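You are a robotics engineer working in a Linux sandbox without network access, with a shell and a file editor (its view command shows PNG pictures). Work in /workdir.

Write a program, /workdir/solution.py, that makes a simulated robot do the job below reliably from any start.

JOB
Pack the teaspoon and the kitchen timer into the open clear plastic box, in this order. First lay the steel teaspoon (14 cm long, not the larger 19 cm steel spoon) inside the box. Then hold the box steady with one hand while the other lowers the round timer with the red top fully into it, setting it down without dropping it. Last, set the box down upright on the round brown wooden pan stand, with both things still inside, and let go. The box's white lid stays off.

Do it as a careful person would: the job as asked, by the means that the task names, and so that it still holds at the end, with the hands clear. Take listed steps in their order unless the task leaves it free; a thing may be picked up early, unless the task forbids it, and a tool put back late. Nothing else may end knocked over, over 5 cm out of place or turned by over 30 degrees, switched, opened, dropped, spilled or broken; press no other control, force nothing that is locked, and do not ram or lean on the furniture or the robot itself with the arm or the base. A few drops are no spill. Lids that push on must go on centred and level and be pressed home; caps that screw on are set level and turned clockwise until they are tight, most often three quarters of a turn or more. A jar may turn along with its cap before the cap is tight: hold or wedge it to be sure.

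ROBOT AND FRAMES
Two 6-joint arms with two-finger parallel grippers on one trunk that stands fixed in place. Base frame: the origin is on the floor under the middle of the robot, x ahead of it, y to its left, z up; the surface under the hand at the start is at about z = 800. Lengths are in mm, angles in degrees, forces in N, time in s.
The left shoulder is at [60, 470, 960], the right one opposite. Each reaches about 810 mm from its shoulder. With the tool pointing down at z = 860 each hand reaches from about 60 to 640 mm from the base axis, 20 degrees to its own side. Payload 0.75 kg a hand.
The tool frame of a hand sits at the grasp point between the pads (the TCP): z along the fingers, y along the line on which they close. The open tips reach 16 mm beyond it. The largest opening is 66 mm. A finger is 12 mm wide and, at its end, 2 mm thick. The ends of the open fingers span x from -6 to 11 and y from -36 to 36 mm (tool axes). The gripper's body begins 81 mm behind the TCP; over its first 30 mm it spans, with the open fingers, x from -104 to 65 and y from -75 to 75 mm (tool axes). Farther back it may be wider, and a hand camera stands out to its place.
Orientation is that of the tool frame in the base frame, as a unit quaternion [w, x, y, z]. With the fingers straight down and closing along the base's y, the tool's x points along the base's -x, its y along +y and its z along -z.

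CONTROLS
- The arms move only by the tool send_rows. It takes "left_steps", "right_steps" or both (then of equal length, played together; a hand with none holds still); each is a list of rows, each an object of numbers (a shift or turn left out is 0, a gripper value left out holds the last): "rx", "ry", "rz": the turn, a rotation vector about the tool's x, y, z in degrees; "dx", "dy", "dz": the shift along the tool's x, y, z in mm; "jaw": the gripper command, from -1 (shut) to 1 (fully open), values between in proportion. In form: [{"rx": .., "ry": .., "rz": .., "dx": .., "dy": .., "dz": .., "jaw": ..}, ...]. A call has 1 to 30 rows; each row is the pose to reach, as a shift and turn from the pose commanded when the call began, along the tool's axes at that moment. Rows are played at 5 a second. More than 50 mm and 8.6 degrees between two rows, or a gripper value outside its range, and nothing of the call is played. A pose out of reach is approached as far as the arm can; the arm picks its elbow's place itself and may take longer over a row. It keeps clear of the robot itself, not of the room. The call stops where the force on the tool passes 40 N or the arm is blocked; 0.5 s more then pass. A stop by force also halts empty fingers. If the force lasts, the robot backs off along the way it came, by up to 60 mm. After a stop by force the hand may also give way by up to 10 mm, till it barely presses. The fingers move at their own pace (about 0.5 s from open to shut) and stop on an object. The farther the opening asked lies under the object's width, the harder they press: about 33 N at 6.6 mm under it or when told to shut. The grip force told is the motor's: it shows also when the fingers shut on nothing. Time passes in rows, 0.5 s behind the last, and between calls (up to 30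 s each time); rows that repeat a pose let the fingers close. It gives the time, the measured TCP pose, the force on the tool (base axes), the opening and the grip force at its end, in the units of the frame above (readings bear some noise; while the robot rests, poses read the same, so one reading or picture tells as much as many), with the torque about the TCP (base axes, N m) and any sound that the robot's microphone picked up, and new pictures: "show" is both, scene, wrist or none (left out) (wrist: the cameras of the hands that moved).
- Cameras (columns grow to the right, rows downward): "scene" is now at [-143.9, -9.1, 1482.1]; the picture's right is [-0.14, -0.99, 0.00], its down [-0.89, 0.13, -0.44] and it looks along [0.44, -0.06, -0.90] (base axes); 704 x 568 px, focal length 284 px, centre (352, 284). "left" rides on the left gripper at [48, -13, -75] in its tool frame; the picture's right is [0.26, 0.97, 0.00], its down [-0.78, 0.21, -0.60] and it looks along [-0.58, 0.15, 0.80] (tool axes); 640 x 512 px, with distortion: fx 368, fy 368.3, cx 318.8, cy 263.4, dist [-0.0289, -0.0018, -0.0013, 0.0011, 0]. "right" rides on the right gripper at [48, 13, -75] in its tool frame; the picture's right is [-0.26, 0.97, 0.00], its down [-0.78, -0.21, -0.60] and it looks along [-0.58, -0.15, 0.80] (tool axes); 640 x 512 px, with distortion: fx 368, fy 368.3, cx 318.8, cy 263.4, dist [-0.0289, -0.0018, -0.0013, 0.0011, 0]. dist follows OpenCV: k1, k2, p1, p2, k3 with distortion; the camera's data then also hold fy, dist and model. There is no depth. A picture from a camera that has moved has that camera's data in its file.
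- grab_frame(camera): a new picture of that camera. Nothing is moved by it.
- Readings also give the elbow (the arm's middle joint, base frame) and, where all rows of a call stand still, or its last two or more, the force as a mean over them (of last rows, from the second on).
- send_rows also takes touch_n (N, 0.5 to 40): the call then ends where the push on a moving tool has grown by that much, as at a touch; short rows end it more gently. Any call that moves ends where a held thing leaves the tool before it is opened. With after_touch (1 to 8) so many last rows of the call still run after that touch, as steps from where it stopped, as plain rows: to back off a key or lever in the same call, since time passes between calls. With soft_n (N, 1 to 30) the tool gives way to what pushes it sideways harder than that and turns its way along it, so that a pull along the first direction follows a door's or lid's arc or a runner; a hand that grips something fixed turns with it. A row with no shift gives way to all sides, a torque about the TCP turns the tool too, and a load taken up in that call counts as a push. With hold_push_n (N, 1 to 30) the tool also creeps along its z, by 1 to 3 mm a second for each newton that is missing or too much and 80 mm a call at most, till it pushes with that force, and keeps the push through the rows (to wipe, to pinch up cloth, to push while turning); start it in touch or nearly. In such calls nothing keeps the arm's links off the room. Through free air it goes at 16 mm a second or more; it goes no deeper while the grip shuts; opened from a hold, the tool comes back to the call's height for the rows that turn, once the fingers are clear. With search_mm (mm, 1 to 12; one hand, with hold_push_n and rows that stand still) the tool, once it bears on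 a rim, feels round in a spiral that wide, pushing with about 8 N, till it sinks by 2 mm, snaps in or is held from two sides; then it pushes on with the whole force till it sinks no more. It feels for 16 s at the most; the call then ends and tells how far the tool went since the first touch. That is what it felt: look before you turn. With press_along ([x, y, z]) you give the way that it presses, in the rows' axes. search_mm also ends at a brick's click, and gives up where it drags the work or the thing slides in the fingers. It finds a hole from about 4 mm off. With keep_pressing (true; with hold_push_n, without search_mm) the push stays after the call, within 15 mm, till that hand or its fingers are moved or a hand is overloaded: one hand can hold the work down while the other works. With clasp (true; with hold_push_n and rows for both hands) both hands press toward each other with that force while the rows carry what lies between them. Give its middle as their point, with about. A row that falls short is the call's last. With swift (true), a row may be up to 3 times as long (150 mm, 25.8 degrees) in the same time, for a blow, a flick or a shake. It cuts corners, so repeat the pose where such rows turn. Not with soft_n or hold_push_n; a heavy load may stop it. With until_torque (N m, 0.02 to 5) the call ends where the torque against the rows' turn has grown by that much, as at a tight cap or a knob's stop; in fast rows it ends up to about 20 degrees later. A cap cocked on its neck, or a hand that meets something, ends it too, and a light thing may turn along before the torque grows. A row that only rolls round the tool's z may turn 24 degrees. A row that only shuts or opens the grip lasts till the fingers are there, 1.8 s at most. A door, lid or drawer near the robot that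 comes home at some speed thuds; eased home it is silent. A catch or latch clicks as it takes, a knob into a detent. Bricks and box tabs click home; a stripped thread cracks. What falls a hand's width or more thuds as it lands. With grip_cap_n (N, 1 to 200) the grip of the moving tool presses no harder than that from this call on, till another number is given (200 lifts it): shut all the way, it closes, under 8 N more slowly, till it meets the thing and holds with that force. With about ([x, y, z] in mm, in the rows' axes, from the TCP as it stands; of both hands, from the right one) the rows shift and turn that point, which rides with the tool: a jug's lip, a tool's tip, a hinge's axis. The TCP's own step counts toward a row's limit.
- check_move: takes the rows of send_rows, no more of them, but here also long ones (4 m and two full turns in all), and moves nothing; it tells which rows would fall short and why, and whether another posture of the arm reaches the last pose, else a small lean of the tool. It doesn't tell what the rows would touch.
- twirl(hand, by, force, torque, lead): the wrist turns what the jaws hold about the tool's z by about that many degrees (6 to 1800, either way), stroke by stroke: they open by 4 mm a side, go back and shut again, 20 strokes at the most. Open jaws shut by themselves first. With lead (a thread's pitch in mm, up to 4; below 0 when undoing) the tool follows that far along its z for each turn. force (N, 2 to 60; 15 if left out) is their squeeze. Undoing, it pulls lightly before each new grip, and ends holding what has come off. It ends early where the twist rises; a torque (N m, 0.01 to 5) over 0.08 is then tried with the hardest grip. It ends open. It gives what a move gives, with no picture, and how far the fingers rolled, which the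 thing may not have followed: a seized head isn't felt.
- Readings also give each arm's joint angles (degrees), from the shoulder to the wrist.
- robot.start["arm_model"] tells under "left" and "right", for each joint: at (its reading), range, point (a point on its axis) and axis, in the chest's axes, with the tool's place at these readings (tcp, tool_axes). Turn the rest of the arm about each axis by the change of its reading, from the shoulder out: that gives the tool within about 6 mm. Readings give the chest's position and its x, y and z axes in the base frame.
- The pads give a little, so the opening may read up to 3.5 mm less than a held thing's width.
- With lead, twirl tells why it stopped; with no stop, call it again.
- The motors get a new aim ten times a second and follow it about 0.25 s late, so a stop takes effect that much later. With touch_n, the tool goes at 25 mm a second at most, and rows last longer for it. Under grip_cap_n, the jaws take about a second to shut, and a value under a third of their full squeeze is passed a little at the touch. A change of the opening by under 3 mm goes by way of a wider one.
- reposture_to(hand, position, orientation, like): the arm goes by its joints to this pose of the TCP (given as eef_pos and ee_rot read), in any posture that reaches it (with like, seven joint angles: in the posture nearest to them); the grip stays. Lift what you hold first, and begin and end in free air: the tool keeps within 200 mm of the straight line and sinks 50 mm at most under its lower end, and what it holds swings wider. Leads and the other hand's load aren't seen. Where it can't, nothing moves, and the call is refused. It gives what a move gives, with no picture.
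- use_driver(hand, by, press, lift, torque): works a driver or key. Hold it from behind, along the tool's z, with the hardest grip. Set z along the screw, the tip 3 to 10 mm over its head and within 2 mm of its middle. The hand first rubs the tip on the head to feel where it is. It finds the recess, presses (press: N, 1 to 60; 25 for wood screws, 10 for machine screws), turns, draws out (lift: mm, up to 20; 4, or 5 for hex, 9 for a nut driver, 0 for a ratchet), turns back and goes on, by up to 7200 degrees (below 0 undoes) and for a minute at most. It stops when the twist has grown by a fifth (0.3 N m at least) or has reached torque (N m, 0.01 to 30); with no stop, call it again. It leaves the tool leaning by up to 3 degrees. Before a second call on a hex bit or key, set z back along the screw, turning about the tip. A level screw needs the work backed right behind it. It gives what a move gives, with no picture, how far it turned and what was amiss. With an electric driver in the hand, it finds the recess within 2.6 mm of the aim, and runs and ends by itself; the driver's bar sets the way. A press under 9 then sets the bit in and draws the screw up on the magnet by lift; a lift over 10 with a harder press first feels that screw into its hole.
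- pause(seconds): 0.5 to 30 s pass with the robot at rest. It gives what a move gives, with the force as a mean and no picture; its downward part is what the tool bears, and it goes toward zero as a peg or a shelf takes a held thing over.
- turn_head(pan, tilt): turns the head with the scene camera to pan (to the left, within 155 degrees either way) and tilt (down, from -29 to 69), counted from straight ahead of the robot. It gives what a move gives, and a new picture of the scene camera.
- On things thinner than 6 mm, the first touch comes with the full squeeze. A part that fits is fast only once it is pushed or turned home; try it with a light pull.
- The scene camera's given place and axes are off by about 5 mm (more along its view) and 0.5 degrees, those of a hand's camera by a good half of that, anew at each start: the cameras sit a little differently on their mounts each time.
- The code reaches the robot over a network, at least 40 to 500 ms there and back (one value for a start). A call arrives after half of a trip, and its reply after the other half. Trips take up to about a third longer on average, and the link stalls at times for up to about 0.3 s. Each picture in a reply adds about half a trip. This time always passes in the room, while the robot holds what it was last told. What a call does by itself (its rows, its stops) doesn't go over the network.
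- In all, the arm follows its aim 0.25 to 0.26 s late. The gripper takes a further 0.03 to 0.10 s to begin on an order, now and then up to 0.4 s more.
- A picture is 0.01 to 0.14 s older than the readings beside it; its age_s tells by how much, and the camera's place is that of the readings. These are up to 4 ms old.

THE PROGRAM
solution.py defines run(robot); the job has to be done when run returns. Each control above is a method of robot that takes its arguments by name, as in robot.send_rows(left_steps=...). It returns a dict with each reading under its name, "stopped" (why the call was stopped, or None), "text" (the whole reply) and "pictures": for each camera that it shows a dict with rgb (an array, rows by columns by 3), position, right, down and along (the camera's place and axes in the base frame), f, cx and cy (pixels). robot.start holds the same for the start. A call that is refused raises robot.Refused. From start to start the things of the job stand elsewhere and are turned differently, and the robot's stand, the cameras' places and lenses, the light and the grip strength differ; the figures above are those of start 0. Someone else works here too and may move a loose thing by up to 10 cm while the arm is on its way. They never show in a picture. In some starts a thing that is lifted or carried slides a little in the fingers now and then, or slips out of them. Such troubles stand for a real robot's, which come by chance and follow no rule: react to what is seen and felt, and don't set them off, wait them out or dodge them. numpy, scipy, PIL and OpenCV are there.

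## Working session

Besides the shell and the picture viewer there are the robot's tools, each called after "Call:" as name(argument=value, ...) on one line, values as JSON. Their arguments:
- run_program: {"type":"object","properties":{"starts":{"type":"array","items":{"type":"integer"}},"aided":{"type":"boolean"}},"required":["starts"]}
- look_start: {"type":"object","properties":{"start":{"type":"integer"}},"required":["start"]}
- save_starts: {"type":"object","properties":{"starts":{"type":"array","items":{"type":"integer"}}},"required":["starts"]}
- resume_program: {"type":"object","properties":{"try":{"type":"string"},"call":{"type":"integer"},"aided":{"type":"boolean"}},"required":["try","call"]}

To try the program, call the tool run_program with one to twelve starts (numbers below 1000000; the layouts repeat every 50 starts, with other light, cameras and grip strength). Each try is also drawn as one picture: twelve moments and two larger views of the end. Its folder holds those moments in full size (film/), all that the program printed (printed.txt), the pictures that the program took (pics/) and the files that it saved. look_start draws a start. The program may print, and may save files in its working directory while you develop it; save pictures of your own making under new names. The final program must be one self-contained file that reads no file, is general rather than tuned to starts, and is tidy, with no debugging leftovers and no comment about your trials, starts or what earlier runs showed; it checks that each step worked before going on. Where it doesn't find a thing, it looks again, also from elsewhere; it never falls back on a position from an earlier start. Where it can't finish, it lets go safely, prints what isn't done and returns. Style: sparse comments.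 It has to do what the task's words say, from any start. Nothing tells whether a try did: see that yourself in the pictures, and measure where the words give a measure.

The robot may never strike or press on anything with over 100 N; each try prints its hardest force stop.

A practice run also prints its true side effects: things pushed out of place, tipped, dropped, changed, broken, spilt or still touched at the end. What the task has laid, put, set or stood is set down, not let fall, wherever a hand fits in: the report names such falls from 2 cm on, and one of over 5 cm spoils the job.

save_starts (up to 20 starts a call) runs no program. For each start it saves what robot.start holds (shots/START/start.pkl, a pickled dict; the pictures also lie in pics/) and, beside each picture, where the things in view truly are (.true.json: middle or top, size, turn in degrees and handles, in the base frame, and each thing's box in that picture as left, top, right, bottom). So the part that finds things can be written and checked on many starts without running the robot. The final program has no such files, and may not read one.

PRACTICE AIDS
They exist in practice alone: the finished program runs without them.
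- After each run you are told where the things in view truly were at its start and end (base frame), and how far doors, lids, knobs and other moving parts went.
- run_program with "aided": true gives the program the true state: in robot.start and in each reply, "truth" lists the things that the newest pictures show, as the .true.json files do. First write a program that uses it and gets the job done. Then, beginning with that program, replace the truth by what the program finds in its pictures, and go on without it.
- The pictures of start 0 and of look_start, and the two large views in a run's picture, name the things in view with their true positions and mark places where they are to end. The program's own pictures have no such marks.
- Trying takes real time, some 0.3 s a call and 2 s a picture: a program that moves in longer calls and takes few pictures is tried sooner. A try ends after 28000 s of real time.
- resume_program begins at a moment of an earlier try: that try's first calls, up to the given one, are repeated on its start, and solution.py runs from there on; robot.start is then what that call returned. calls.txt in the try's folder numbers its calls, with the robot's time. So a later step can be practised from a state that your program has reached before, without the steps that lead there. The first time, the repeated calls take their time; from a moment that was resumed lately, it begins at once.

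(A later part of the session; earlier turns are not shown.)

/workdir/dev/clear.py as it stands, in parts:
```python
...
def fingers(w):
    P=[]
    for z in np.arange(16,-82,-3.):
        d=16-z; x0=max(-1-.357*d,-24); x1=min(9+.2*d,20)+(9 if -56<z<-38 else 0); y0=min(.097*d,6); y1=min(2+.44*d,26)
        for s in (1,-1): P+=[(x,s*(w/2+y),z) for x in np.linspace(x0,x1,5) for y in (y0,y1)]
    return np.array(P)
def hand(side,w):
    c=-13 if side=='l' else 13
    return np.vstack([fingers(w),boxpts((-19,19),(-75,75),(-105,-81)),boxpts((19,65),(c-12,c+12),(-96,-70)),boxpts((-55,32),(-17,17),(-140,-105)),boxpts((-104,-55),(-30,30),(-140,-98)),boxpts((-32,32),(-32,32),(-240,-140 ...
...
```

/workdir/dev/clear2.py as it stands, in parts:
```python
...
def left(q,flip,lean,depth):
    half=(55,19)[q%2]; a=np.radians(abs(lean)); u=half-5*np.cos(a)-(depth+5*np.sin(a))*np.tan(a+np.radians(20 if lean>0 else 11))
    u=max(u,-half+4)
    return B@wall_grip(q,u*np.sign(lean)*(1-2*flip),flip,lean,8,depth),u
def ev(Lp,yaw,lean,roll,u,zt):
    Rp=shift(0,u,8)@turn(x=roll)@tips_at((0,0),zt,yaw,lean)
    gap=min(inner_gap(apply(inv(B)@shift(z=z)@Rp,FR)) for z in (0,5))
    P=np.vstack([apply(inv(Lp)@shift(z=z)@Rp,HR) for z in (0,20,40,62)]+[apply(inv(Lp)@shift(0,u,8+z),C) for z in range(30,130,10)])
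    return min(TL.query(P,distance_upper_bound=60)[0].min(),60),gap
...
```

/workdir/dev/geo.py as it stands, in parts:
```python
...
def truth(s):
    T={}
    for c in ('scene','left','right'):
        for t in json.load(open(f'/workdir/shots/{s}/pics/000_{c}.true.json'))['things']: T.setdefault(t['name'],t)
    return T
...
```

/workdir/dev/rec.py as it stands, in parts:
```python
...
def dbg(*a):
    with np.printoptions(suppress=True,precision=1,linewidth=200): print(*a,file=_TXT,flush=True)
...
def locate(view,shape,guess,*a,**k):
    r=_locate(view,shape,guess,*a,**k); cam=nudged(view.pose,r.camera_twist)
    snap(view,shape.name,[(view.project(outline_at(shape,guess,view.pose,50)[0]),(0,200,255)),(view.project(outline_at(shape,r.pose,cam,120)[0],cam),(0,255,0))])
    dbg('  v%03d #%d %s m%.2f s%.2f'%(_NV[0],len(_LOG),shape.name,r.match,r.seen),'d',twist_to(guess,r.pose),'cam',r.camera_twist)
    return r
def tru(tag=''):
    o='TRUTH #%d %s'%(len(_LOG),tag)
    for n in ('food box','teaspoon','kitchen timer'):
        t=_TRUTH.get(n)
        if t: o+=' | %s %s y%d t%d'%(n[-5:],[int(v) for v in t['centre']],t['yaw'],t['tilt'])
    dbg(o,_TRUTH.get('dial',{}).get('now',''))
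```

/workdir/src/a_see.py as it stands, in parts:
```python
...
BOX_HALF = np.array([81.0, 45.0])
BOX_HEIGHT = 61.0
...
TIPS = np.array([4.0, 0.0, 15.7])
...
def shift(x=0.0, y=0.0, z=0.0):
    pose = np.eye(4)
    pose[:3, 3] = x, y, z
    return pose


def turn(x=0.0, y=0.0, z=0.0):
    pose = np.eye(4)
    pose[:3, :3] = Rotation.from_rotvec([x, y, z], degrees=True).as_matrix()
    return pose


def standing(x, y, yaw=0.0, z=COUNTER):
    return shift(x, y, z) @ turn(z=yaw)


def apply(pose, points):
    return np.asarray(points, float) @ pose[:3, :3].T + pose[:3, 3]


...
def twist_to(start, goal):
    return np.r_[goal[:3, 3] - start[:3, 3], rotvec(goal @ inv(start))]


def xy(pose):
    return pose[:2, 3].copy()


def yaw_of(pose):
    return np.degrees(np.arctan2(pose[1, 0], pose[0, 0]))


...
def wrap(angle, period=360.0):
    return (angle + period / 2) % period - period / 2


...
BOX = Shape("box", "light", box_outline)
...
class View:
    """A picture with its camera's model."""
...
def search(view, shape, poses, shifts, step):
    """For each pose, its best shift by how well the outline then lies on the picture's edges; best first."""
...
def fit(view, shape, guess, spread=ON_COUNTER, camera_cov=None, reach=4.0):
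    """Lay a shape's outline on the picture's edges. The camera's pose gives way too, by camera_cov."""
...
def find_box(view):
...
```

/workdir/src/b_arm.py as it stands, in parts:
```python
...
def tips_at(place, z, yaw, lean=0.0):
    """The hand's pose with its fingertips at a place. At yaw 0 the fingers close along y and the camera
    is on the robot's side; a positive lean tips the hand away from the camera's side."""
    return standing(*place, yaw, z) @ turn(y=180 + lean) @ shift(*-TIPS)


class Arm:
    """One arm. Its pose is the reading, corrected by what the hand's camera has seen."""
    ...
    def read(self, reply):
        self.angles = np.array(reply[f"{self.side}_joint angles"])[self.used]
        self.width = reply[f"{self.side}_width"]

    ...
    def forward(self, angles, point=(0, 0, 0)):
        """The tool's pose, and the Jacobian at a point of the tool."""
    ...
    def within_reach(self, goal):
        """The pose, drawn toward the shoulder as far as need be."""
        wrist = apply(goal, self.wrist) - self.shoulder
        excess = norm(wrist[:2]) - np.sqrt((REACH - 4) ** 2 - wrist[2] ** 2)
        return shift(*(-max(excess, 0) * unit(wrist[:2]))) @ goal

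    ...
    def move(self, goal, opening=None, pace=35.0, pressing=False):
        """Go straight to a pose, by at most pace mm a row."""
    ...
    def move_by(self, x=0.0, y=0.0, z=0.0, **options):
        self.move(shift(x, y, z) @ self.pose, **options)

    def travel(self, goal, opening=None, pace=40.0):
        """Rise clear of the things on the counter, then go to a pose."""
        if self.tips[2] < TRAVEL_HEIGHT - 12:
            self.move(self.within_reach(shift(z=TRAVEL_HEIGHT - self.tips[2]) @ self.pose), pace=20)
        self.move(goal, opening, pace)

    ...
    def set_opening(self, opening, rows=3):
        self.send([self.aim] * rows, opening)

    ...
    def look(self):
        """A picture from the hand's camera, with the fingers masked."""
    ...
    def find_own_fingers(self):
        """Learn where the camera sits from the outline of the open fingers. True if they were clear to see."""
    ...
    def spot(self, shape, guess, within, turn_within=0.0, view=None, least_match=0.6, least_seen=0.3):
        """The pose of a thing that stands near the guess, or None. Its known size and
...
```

View /tmp/m.png

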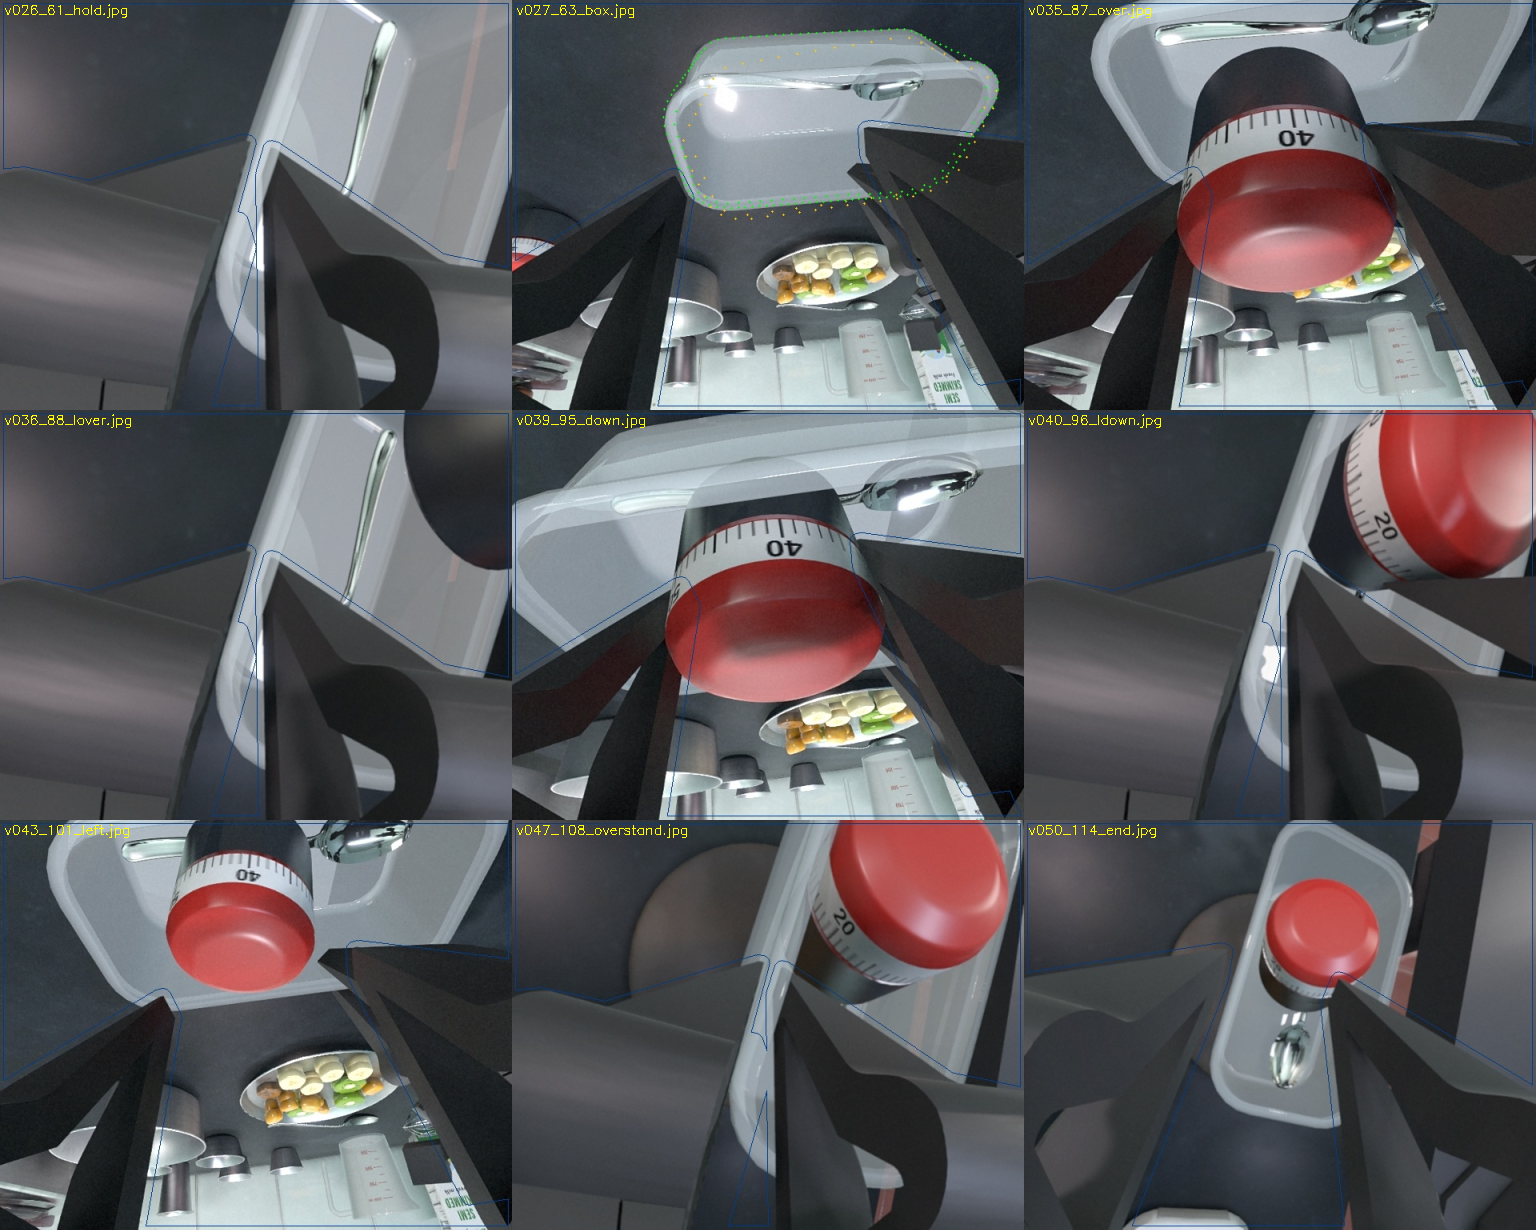

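```bash
cd /workdir
cat > /tmp/t.py <<'E'
s=open('/workdir/dev/clear2.py').read().split('if 1:')[0].replace("shift(0,u,8)@turn","shift(0,u,12)@turn"); exec(s)
for ll,dep in ((25,17),(30,17),(35,17),(40,17),(30,20),(35,20)):
    Lp,u0=left(2,1,ll,dep); out=[]
    for yaw,lean,u in itertools.product((0,5,10,15,20),(-12,-17,-22,-27),(-22,-24,-26,-28)):
        c,g=ev(Lp,yaw,lean,0,u,27)
        if g>2.5: out.append((round(c),round(g,1),yaw,lean,u))
    out.sort(reverse=True); print(ll,dep,round(u0),[tuple(map(float,o)) for o in out[:2]+[o for o in out if o[4]<=-26][:2]])
E
python3 /tmp/t.py | sed 's/\.0//g'
cat > dev/e7.py <<'E'


def viewpoint(arm, point, height, yaw, lean=0.0, at=(0,-0.22)):
    goal = tips_at((0, 0), height, yaw, lean)
    camera = goal @ arm.mount
    ray = camera[:3, :3] @ np.r_[at, 1]
    seen = camera[:3, 3] + ray * (point[2] - camera[2, 3]) / ray[2]
    return arm.within_reach(shift(*(point - seen)[:2]) @ goal)
def wall_grip(quarter, along, flip, lean, roll=8, depth=25):
    out = BOX_HALF[(quarter + 1) % 2] - 6.6
    return turn(z=90 * quarter) @ shift(along, out, BOX_HEIGHT - depth) @ turn(x=-roll) @ turn(z=180 * flip) @ turn(y=180 + lean) @ shift(*-TIPS)
def run(robot):
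    L,R=A=[Arm(robot,h) for h in ('left','right')]
    def sc(tag):
        v=View(robot.grab_frame(camera='scene')['pictures']['scene']); tru(tag+' w %.1f %.1f'%(L.width,R.width)); return v
    for a in A:
        a.move(tips_at((400,240*a.outward),1070,-15*a.outward,-50),66); a.find_own_fingers()
    v=sc('start'); box=find_box(v).pose; box=standing(*xy(box),90+wrap(yaw_of(box)-90,180))
    R.travel(viewpoint(R,apply(box,(0,0,40)),900,yaw_of(box)-60,-25))
    for u0,lean,roll,depth in ((25,32,10,18),(25,32,5,18),(25,32,14,18),(15,32,10,18),(0,10,10,28),(0,10,6,28)):
        G=wall_grip(2,-u0,1,lean,roll,depth)
        L.travel(viewpoint(L,apply(box,(0,0,40)),910,yaw_of(box),lean),66); box=L.spot(BOX,box,32,8)
        L.move(shift(z=40)@box@G); box=L.spot(BOX,box,12,4)
        rb=R.spot(BOX,box,32,8,least_match=.4); b0=fit(R.look(),BOX,rb,(9,9,9,6,6,6)).pose
        L.move(box@G,opening=26,pace=12); dbg('tips err',apply(inv(box),L.tips)-apply(G,TIPS)); sc('before')
        for o in (20,15,11,7.5,4,0): L.set_opening(o,1)
        sc(str((u0,lean,roll,depth))); r=locate(R.look(),BOX,b0,8,8,spread=(9,9,9,6,6,6)); dbg('CHANGE',twist_to(np.eye(4),inv(b0)@r.pose))
        L.set_opening(26); L.move_by(z=45,pace=15)
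E
cat src/a_see.py src/b_arm.py dev/e7.py dev/rec.py > solution.py; python3 - <<'E'
import sys; sys.path.insert(0,'/workdir/dev')
from geo import truth
for s in range(40):
    t=truth(s); t=t if isinstance(t,dict) else {x['name']:x for x in t}
    print(s,*['%s(%d,%d,%d)'%(k,*t[n]['centre'][:2],t[n]['yaw']) if n in t else k+'-' for k,n in (('b','food box'),('s','teaspoon'),('t','kitchen timer'),('p','wooden pan stand'))])
E
```

```text
25 17 31 [(19, 2.6, 20, -22, -22), (18, 3, 15, -22, -22), (10, 2.8, 5, -12, -26), (10, 2.7, 0, -17, -26)]
30 17 27 [(21, 2.6, 20, -22, -22), (20, 3, 15, -22, -22), (14, 2.5, 0, -22, -26), (12, 2.7, 0, -17, -26)]
35 17 23 [(22, 3, 15, -22, -22), (22, 2.6, 20, -22, -22), (17, 2.5, 0, -22, -26), (11, 2.8, 5, -12, -26)]
40 17 16 [(18, 3.8, 10, -22, -22), (18, 3.7, 15, -17, -22), (17, 2.5, 0, -22, -26), (11, 2.7, 0, -17, -26)]
30 20 24 [(22, 2.6, 20, -22, -22), (17, 3, 15, -22, -22), (10, 2.8, 5, -12, -26), (10, 2.7, 0, -17, -26)]
35 20 18 [(19, 2.6, 20, -22, -22), (18, 3, 15, -22, -22), (13, 2.5, 0, -22, -26), (11, 2.8, 5, -12, -26)]
0 b(333,-111,-39) s(378,26,13) t(445,-331,25) p(299,251,-107)
1 b(368,11,170) s(360,107,177) t(421,-163,165) p(340,301,43)
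2 b(378,-103,170) s(337,105,-175) t(350,-303,-92) p(331,301,158)
3 b(322,-42,-97) s(325,156,159) t(428,-169,106) p(373,286,5)
4 b(326,7,-139) s(415,167,178) t(440,-248,23) p(332,300,-156)
5 b(343,-63,41) s(370,100,0) t(274,-224,-55) p(392,262,-162)
6 b(398,51,-11) s(320,155,176) t(341,-146,-168) p(291,280,17)
7 b(382,-133,-119) s(470,97,87) t(354,-279,177) p(338,310,70)
8 b(391,-39,-120) s(420,90,0) t(314,-268,-149) p(384,238,157)
9 b(306,-14,167) s(426,36,88) t(410,-290,8) p(355,227,73)
10 b(383,-18,-160) s(336,161,-141) t(479,-317,46) p(451,317,-9)
11 b(352,-74,-32) s(402,66,-1) t(340,-297,151) p(297,208,98)
12 b(304,-69,164) s(316,123,175) t(458,-105,3) p(379,320,-95)
13 b(358,-4,5) s(378,106,-177) t(261,-222,59) p(279,280,-7)
14 b(396,-16,-1) s(392,156,42) t(255,-94,158) p(349,325,74)
15 b(353,22,99) s(385,180,173) t(325,-175,68) p(376,326,-12)
16 b(383,-30,3) s(371,107,-30) t(423,-146,-8) p(370,288,-87)
17 b(362,-123,-56) s(289,59,123) t(454,-302,-73) p(348,249,69)
18 b(389,-126,-9) s(483,95,129) t(500,-323,-24) p(442,304,-73)
19 b(344,-133,16) s(396,72,50) t(420,-347,96) p(328,298,-122)
20 b(390,40,49) s(266,42,-95) t(373,-158,121) p(413,233,-4)
21 b(299,-76,-84) s(312,121,47) t(372,-253,-81) p(397,356,82)
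22 b(409,-82,-91) s(276,53,-137) t(379,-215,102) p(373,217,-97)
23 b(442,-126,25) s(375,-7,-10) t(400,-318,55) p(380,261,-180)
24 b(383,46,164) s(271,158,11) t(412,-150,-49) p(372,322,-83)
25 b(284,-46,-95) s(404,31,84) t(318,-290,43) p(363,219,-31)
26 b(359,-62,-172) s(245,82,-100) t(364,-240,109) p(316,278,9)
27 b(391,-87,-48) s(356,77,-152) t(412,-290,-144) p(336,220,179)
28 b(361,-26,155) s(332,110,-154) t(444,-203,179) p(381,279,106)
29 b(323,-91,155) s(325,28,-11) t(332,-316,46) p(339,188,178)
30 b(316,22,-46) s(457,113,85) t(438,-220,-101) p(281,275,83)
31 b(408,-11,-25) s(409,171,-136) t(369,-169,6) p(390,324,-180)
32 b(454,-145,-179) s(337,-14,-117) t(323,-331,142) p(395,214,-7)
33 b(368,45,-101) s(256,105,-72) t(310,-98,176) p(339,347,91)
34 b(340,-117,-26) s(441,26,143) t(379,-302,95) p(344,269,5)
35 b(392,-47,-87) s(447,78,-1) t(496,-194,-78) p(433,290,-123)
36 b(325,-80,-19) s(358,60,-1) t(397,-225,-157) p(386,239,85)
37 b(394,-66,-26) s(444,50,-11) t(494,-256,123) p(349,249,-122)
38 b(330,-75,-173) s(295,50,-32) t(341,-211,101) p(333,226,30)
39 b(316,-62,-9) s(321,145,69) t(412,-178,102) p(322,318,89)
```

Call:
run_program(starts=[3], aided=true)

```text
start 3: the program crashed; ended at 85 s after 80 calls; force stops 0; side effects: none; picture: runs/011_start3/film.png
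truly, at the start (base frame, mm): teaspoon middle [325.0, 156.0, 807.0], turned 159.0 degrees; food box middle [322.0, -42.0, 830.0], turned -97.0 degrees; kitchen timer middle [428.0, -169.0, 817.0], turned 106.0 degrees; wooden pan stand middle [373.0, 286.0, 807.0], turned 5.0 degrees; dial middle [428.0, -169.0, 848.0], turned to 0.0 degrees (shut 0.0, open 355.0); black grape middle [587.0, 270.0, 812.0], turned -111.0 degrees; green grape middle [582.0, 293.0, 812.0], turned -24.0 degrees; green grape middle [599.0, 248.0, 812.0], turned 82.0 degrees; banana slice middle [602.0, 97.0, 818.0], turned 30.0 degrees; black grape middle [616.0, 232.0, 812.0], turned 69.0 degrees; banana slice middle [592.0, 63.0, 818.0], turned -84.0 degrees; banana slice middle [602.0, 97.0, 809.0], turned 21.0 degrees; orange segment middle [615.0, 263.0, 812.0], turned 141.0 degrees; orange segment middle [604.0, 312.0, 811.0], turned 95.0 degrees; banana slice middle [593.0, 61.0, 809.0], turned -76.0 degrees; banana slice middle [596.0, 18.0, 818.0], turned -41.0 degrees
truly, at the end (base frame, mm): teaspoon middle [325.0, 156.0, 807.0], turned 159.0 degrees; food box middle [312.0, -36.0, 830.0], turned -104.0 degrees; kitchen timer middle [428.0, -169.0, 817.0], turned 106.0 degrees; wooden pan stand middle [373.0, 286.0, 807.0], turned 5.0 degrees; dial middle [428.0, -169.0, 848.0], turned to 0.0 degrees (shut 0.0, open 355.0); banana slice middle [592.0, 63.0, 818.0], turned -84.0 degrees; banana slice middle [593.0, 61.0, 809.0], turned -76.0 degrees; banana slice middle [602.0, 97.0, 818.0], turned 30.0 degrees; banana slice middle [602.0, 97.0, 809.0], turned 21.0 degrees; spoilt banana slice middle [634.0, -10.0, 809.0], turned 96.0 degrees; banana slice middle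 [623.0, 45.0, 808.0], turned -27.0 degrees; kiwi slice middle [643.0, 92.0, 813.0], turned 170.0 degrees; steel plate of cut fruit middle [655.0, 55.0, 809.0], turned -90.0 degrees; round cake mould middle [645.0, -185.0, 829.0], turned -90.0 degrees; mango cube middle [682.0, -9.0, 827.0], turned -113.0 degrees; mango cube middle [681.0, -9.0, 813.0], turned -120.0 degrees
truly, parts that move: dial turns from 0 (shut) to 355 (open) degrees: 0 at the start, 0 to 0 on the way, 0 at the end
Traceback (most recent call last):
  File "solution.py", line 707, in run
    try: _run(_Rec(robot))
         ~~~~^^^^^^^^^^^^^
  File "solution.py", line 680, in run
    L.travel(viewpoint(L,apply(box,(0,0,40)),910,yaw_of(box),lean),66); box=L.spot(BOX,box,32,8)
    ~~~~~~~~^^^^^^^^^^^^^^^^^^^^^^^^^^^^^^^^^^^^^^^^^^^^^^^^^^^^^^^^^^
  File "solution.py", line 542, in travel
    self.move(goal, opening, pace)
    ~~~~~~~~~^^^^^^^^^^^^^^^^^^^^^
  File "solution.py", line 533, in move
    self.play(path + path[-1:], opening, pressing)
    ~~~~~~~~~^^^^^^^^^^^^^^^^^^^^^^^^^^^^^^^^^^^^^
  File "solution.py", line 575, in play
    self.send(aims, opening)
    ~~~~~~~~~^^^^^^^^^^^^^^^
  File "solution.py", line 596, in send
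    raise Setback(f"the {self.side} hand stopped: {reply['stopped'] or 'out of reach'}")
<run_path>.Setback: the left hand stopped: out of reach
```

```bash
cd /workdir/runs/011_start3 && grep -v '^  v' log.txt | sed 's/| spoon.*//' | cut -c1-150
```

```text
TRUTH #5 start w 66.0 66.0 | d box [322, -42, 830] y-97 t0 
tips err [ 1.2  2.3 -0.6]
TRUTH #15 before w 26.0 66.0 | d box [322, -42, 830] y-97 t0 
TRUTH #22 (25, 32, 10, 18) w 4.5 66.0 | d box [320, -40, 830] y-99 t0 
CHANGE [ 1.3  2.2  0.3 -0.  -0.  -2. ]
tips err [ 2.3  1.1 -1.9]
TRUTH #33 before w 25.6 66.0 | d box [320, -40, 830] y-99 t0 
TRUTH #40 (25, 32, 5, 18) w 5.5 66.0 | d box [316, -37, 830] y-102 t0 
CHANGE [ 2.5  3.6  0.5 -0.2 -0.1 -3. ]
tips err [0.8 1.4 0.1]
TRUTH #51 before w 26.0 66.0 | d box [317, -37, 830] y-102 t0 
TRUTH #58 (25, 32, 14, 18) w 4.5 66.0 | d box [314, -35, 832] y-104 t2 
CHANGE [ 1.5  4.   2.   1.2  0.7 -2.9]
tips err [ 1.4  1.6 -1. ]
TRUTH #69 before w 26.0 66.0 | d box [313, -35, 830] y-105 t0 
TRUTH #76 (15, 32, 10, 18) w 3.9 66.0 | d box [312, -36, 830] y-104 t0 
CHANGE [-0.3  0.7  0.3 -0.2 -0.1  0.8]
  #80 send_rows None ['left hand out of reach, approached as far as the arm can: row 5 (row 5: the arm would meet the other arm; short by 3.0 mm and 1
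Traceback (most recent call last):
  File "solution.py", line 707, in run
    try: _run(_Rec(robot))
         ~~~~^^^^^^^^^^^^^
  File "solution.py", line 680, in run
    L.travel(viewpoint(L,apply(box,(0,0,40)),910,yaw_of(box),lean),66); box=L.spot(BOX,box,32,8)
    ~~~~~~~~^^^^^^^^^^^^^^^^^^^^^^^^^^^^^^^^^^^^^^^^^^^^^^^^^^^^^^^^^^
  File "solution.py", line 542, in travel
    self.move(goal, opening, pace)
    ~~~~~~~~~^^^^^^^^^^^^^^^^^^^^^
  File "solution.py", line 533, in move
    self.play(path + path[-1:], opening, pressing)
    ~~~~~~~~~^^^^^^^^^^^^^^^^^^^^^^^^^^^^^^^^^^^^^
  File "solution.py", line 575, in play
    self.send(aims, opening)
    ~~~~~~~~~^^^^^^^^^^^^^^^
  File "solution.py", line 596, in send
    raise Setback(f"the {self.side} hand stopped: {reply['stopped'] or 'out of reach'}")
<run_path>.Setback: the left hand stopped: out of reach
```

```bash
cd /workdir && grep '#80' runs/011_start3/log.txt; cat > dev/e6.py <<'E'


import re
def wall_grip(quarter, along, flip, lean, roll=8, depth=25):
    out = BOX_HALF[(quarter + 1) % 2] - 6.6
    return turn(z=90 * quarter) @ shift(along, out, BOX_HEIGHT - depth) @ turn(x=-roll) @ turn(z=180 * flip) @ turn(y=180 + lean) @ shift(*-TIPS)
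def run(robot):
    L,R=A=[Arm(robot,h) for h in ('left','right')]
    B=standing(300,-70,90,930); out=[]
    def probe(tag,way,step=4,n=30):
        A=R.forward(R.aim)[0]; d=A[:3,:3].T@np.array(way,float)
        r=robot._r.check_move(right_steps=[dict(zip(('dx','dy','dz'),(d*step*(i+1)).tolist())) for i in range(n)])
        m=re.search(r'rows? (\d+)',r['text']); k=int(m.group(1)) if m else None
        dbg(tag,k,r['text'][:260]); out.append((tag,k,step,way,A,L.pose,L.forward(L.aim)[0],r['text']))
    R.move(tips_at((300,-300),1000,0),66)
    L.move(B@wall_grip(2,-19,1,35,10,17),0)
    for x,z,yaw,lean in ((0,0,10,-22),(0,25,10,-22),(0,60,10,-22),(20,0,10,-22),(20,25,10,-22),(20,60,10,-22),(40,0,10,-22),(40,30,10,-22),(0,0,0,0),(0,40,0,0),(40,0,0,0),(60,20,0,0),(0,0,90,0),(0,0,-60,0),(20,-20,10,-22),(0,-20,10,-22)):
        R.move(shift(300+x,-70-70,942+z)@tips_at((0,0),27,yaw,lean),66); probe((x,z,yaw,lean),(0,1,0),5)
    _pk.dump(out,open('probe.pkl','wb'))
E
cat src/a_see.py src/b_arm.py dev/e6.py dev/rec.py > solution.py
```

```text
  #80 send_rows None ['left hand out of reach, approached as far as the arm can: row 5 (row 5: the arm would meet the other arm; short by 3.0 mm and 1.0 degrees)']
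```

Call:
run_program(starts=[4], aided=true)

```text
start 4: the program ran to its end; ended at 46 s after 35 calls; force stops 0; side effects: none; picture: runs/012_start4/film.png
truly, at the start (base frame, mm): teaspoon middle [415.0, 167.0, 807.0], turned 178.0 degrees; food box middle [326.0, 7.0, 830.0], turned -139.0 degrees; kitchen timer middle [440.0, -248.0, 817.0], turned 23.0 degrees; wooden pan stand middle [332.0, 300.0, 807.0], turned -156.0 degrees; dial middle [440.0, -248.0, 848.0], turned to 0.0 degrees (shut 0.0, open 355.0); banana slice middle [546.0, 18.0, 818.0], turned -41.0 degrees; banana slice middle [552.0, 97.0, 818.0], turned 30.0 degrees; banana slice middle [542.0, 63.0, 818.0], turned -84.0 degrees; banana slice middle [546.0, 19.0, 809.0], turned -35.0 degrees; banana slice middle [552.0, 97.0, 809.0], turned 21.0 degrees; banana slice middle [543.0, 61.0, 809.0], turned -76.0 degrees; black grape middle [537.0, 270.0, 812.0], turned -111.0 degrees; green grape middle [549.0, 248.0, 812.0], turned 82.0 degrees; green grape middle [532.0, 293.0, 812.0], turned -24.0 degrees; black grape middle [566.0, 232.0, 812.0], turned 69.0 degrees; spoilt banana slice middle [584.0, -10.0, 809.0], turned 96.0 degrees
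truly, at the end (base frame, mm): teaspoon middle [415.0, 167.0, 807.0], turned 178.0 degrees; food box middle [326.0, 7.0, 830.0], turned -139.0 degrees; kitchen timer middle [440.0, -248.0, 817.0], turned 23.0 degrees; wooden pan stand middle [332.0, 300.0, 807.0], turned -156.0 degrees; dial middle [440.0, -248.0, 848.0], turned to 0.0 degrees (shut 0.0, open 355.0); banana slice middle [546.0, 18.0, 818.0], turned -41.0 degrees; banana slice middle [546.0, 19.0, 809.0], turned -35.0 degrees; banana slice middle [542.0, 63.0, 818.0], turned -84.0 degrees; banana slice middle [543.0, 61.0, 809.0], turned -76.0 degrees; spoilt banana slice middle [584.0, -10.0, 809.0], turned 96.0 degrees; banana slice middle [577.0, 43.0, 816.0], turned -34.0 degrees; banana slice middle [552.0, 97.0, 818.0], turned 30.0 degrees; banana slice middle [573.0, 45.0, 808.0], turned -27.0 degrees; banana slice middle [552.0, 97.0, 809.0], turned 21.0 degrees; mango cube middle [604.0, 13.0, 825.0], turned -153.0 degrees; mango cube middle [604.0, 11.0, 812.0], turned -151.0 degrees
truly, parts that move: dial turns from 0 (shut) to 355 (open) degrees: 0 at the start, 0 to 0 on the way, 0 at the end; left burner knob turns from 0 (shut) to 140 (open) degrees: 0 at the start, 0 to 0 on the way, 0 at the end
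```

```bash
cd /workdir && cat > /tmp/t.py <<'E'
__name__='x'; exec(open('/workdir/dev/clear.py').read())
import pickle
HL=hand('l',0); HR=hand('r',66); nf=len(fingers(0))
for tag,k,step,way,A,Lp,La,text in pickle.load(open('/workdir/runs/012_start4/probe.pkl','rb')):
    if k is None: print(tag,None); continue
    Rp=shift(*(np.array(way)*step*k))@A
    d,i=cKDTree(apply(Lp,HL[nf:])).query(apply(Rp,HR[nf:])); j=d.argmin()
    print(tag,k,'u=%d'%(apply(Rp,TIPS)[1]-apply(Lp,TIPS)[1]+19),'d %.0f'%d[j],HR[nf+j].round(),HL[nf+i[j]].round(),'meet' in text)
E
python3 /tmp/t.py; head -3 runs/012_start4/log.txt
```

```text
(0, 0, 10, -22) 26 u=62 d 1 [-104.   24. -116.] [  32.   21. -160.] True
(0, 25, 10, -22) None
(0, 60, 10, -22) None
(20, 0, 10, -22) 24 u=46 d 1 [-98.  24. -98.] [  32.   -3. -133.] True
(20, 25, 10, -22) None
(20, 60, 10, -22) None
(40, 0, 10, -22) 24 u=48 d 1 [ -13.   27. -105.] [ 19.  51. -99.] True
(40, 30, 10, -22) 26 u=59 d 2 [ 19.  25. -70.] [  19.   69. -105.] True
(0, 0, 0, 0) 26 u=60 d 0 [ 26.  25. -96.] [   6.   75. -105.] True
(0, 40, 0, 0) None
(40, 0, 0, 0) 20 u=31 d 1 [-19.  33. -87.] [ 26.  -7. -96.] True
(60, 20, 0, 0) 15 u=5 d 0 [ -6.  75. -99.] [  32.  -10. -133.] True
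(0, 0, 90, 0) 27 u=63 d 0 [-19. -33. -81.] [   6.   27. -105.] True
(0, 0, -60, 0) 24 u=48 d 1 [ 19.  33. -87.] [  19.   39. -105.] True
(20, -20, 10, -22) 24 u=47 d 1 [-19.  39. -81.] [ -6.  57. -81.] True
(0, -20, 10, -22) 27 u=63 d 1 [ -30.   10. -105.] [ 19.  75. -93.] True
(0, 0, 10, -22) 26 right hand would fall short: row 26, 27, 28, 29, 30 (row 26: the arm would meet the other arm; short by 7.0 mm and 0.0 degrees; no clear posture reaches the last pose from here; it does with the tool turned by [12.0, -9.0, 4.0] degrees about the base axes)
(0, 25, 10, -22) None every row is in reach
(0, 60, 10, -22) None every row is in reach
```

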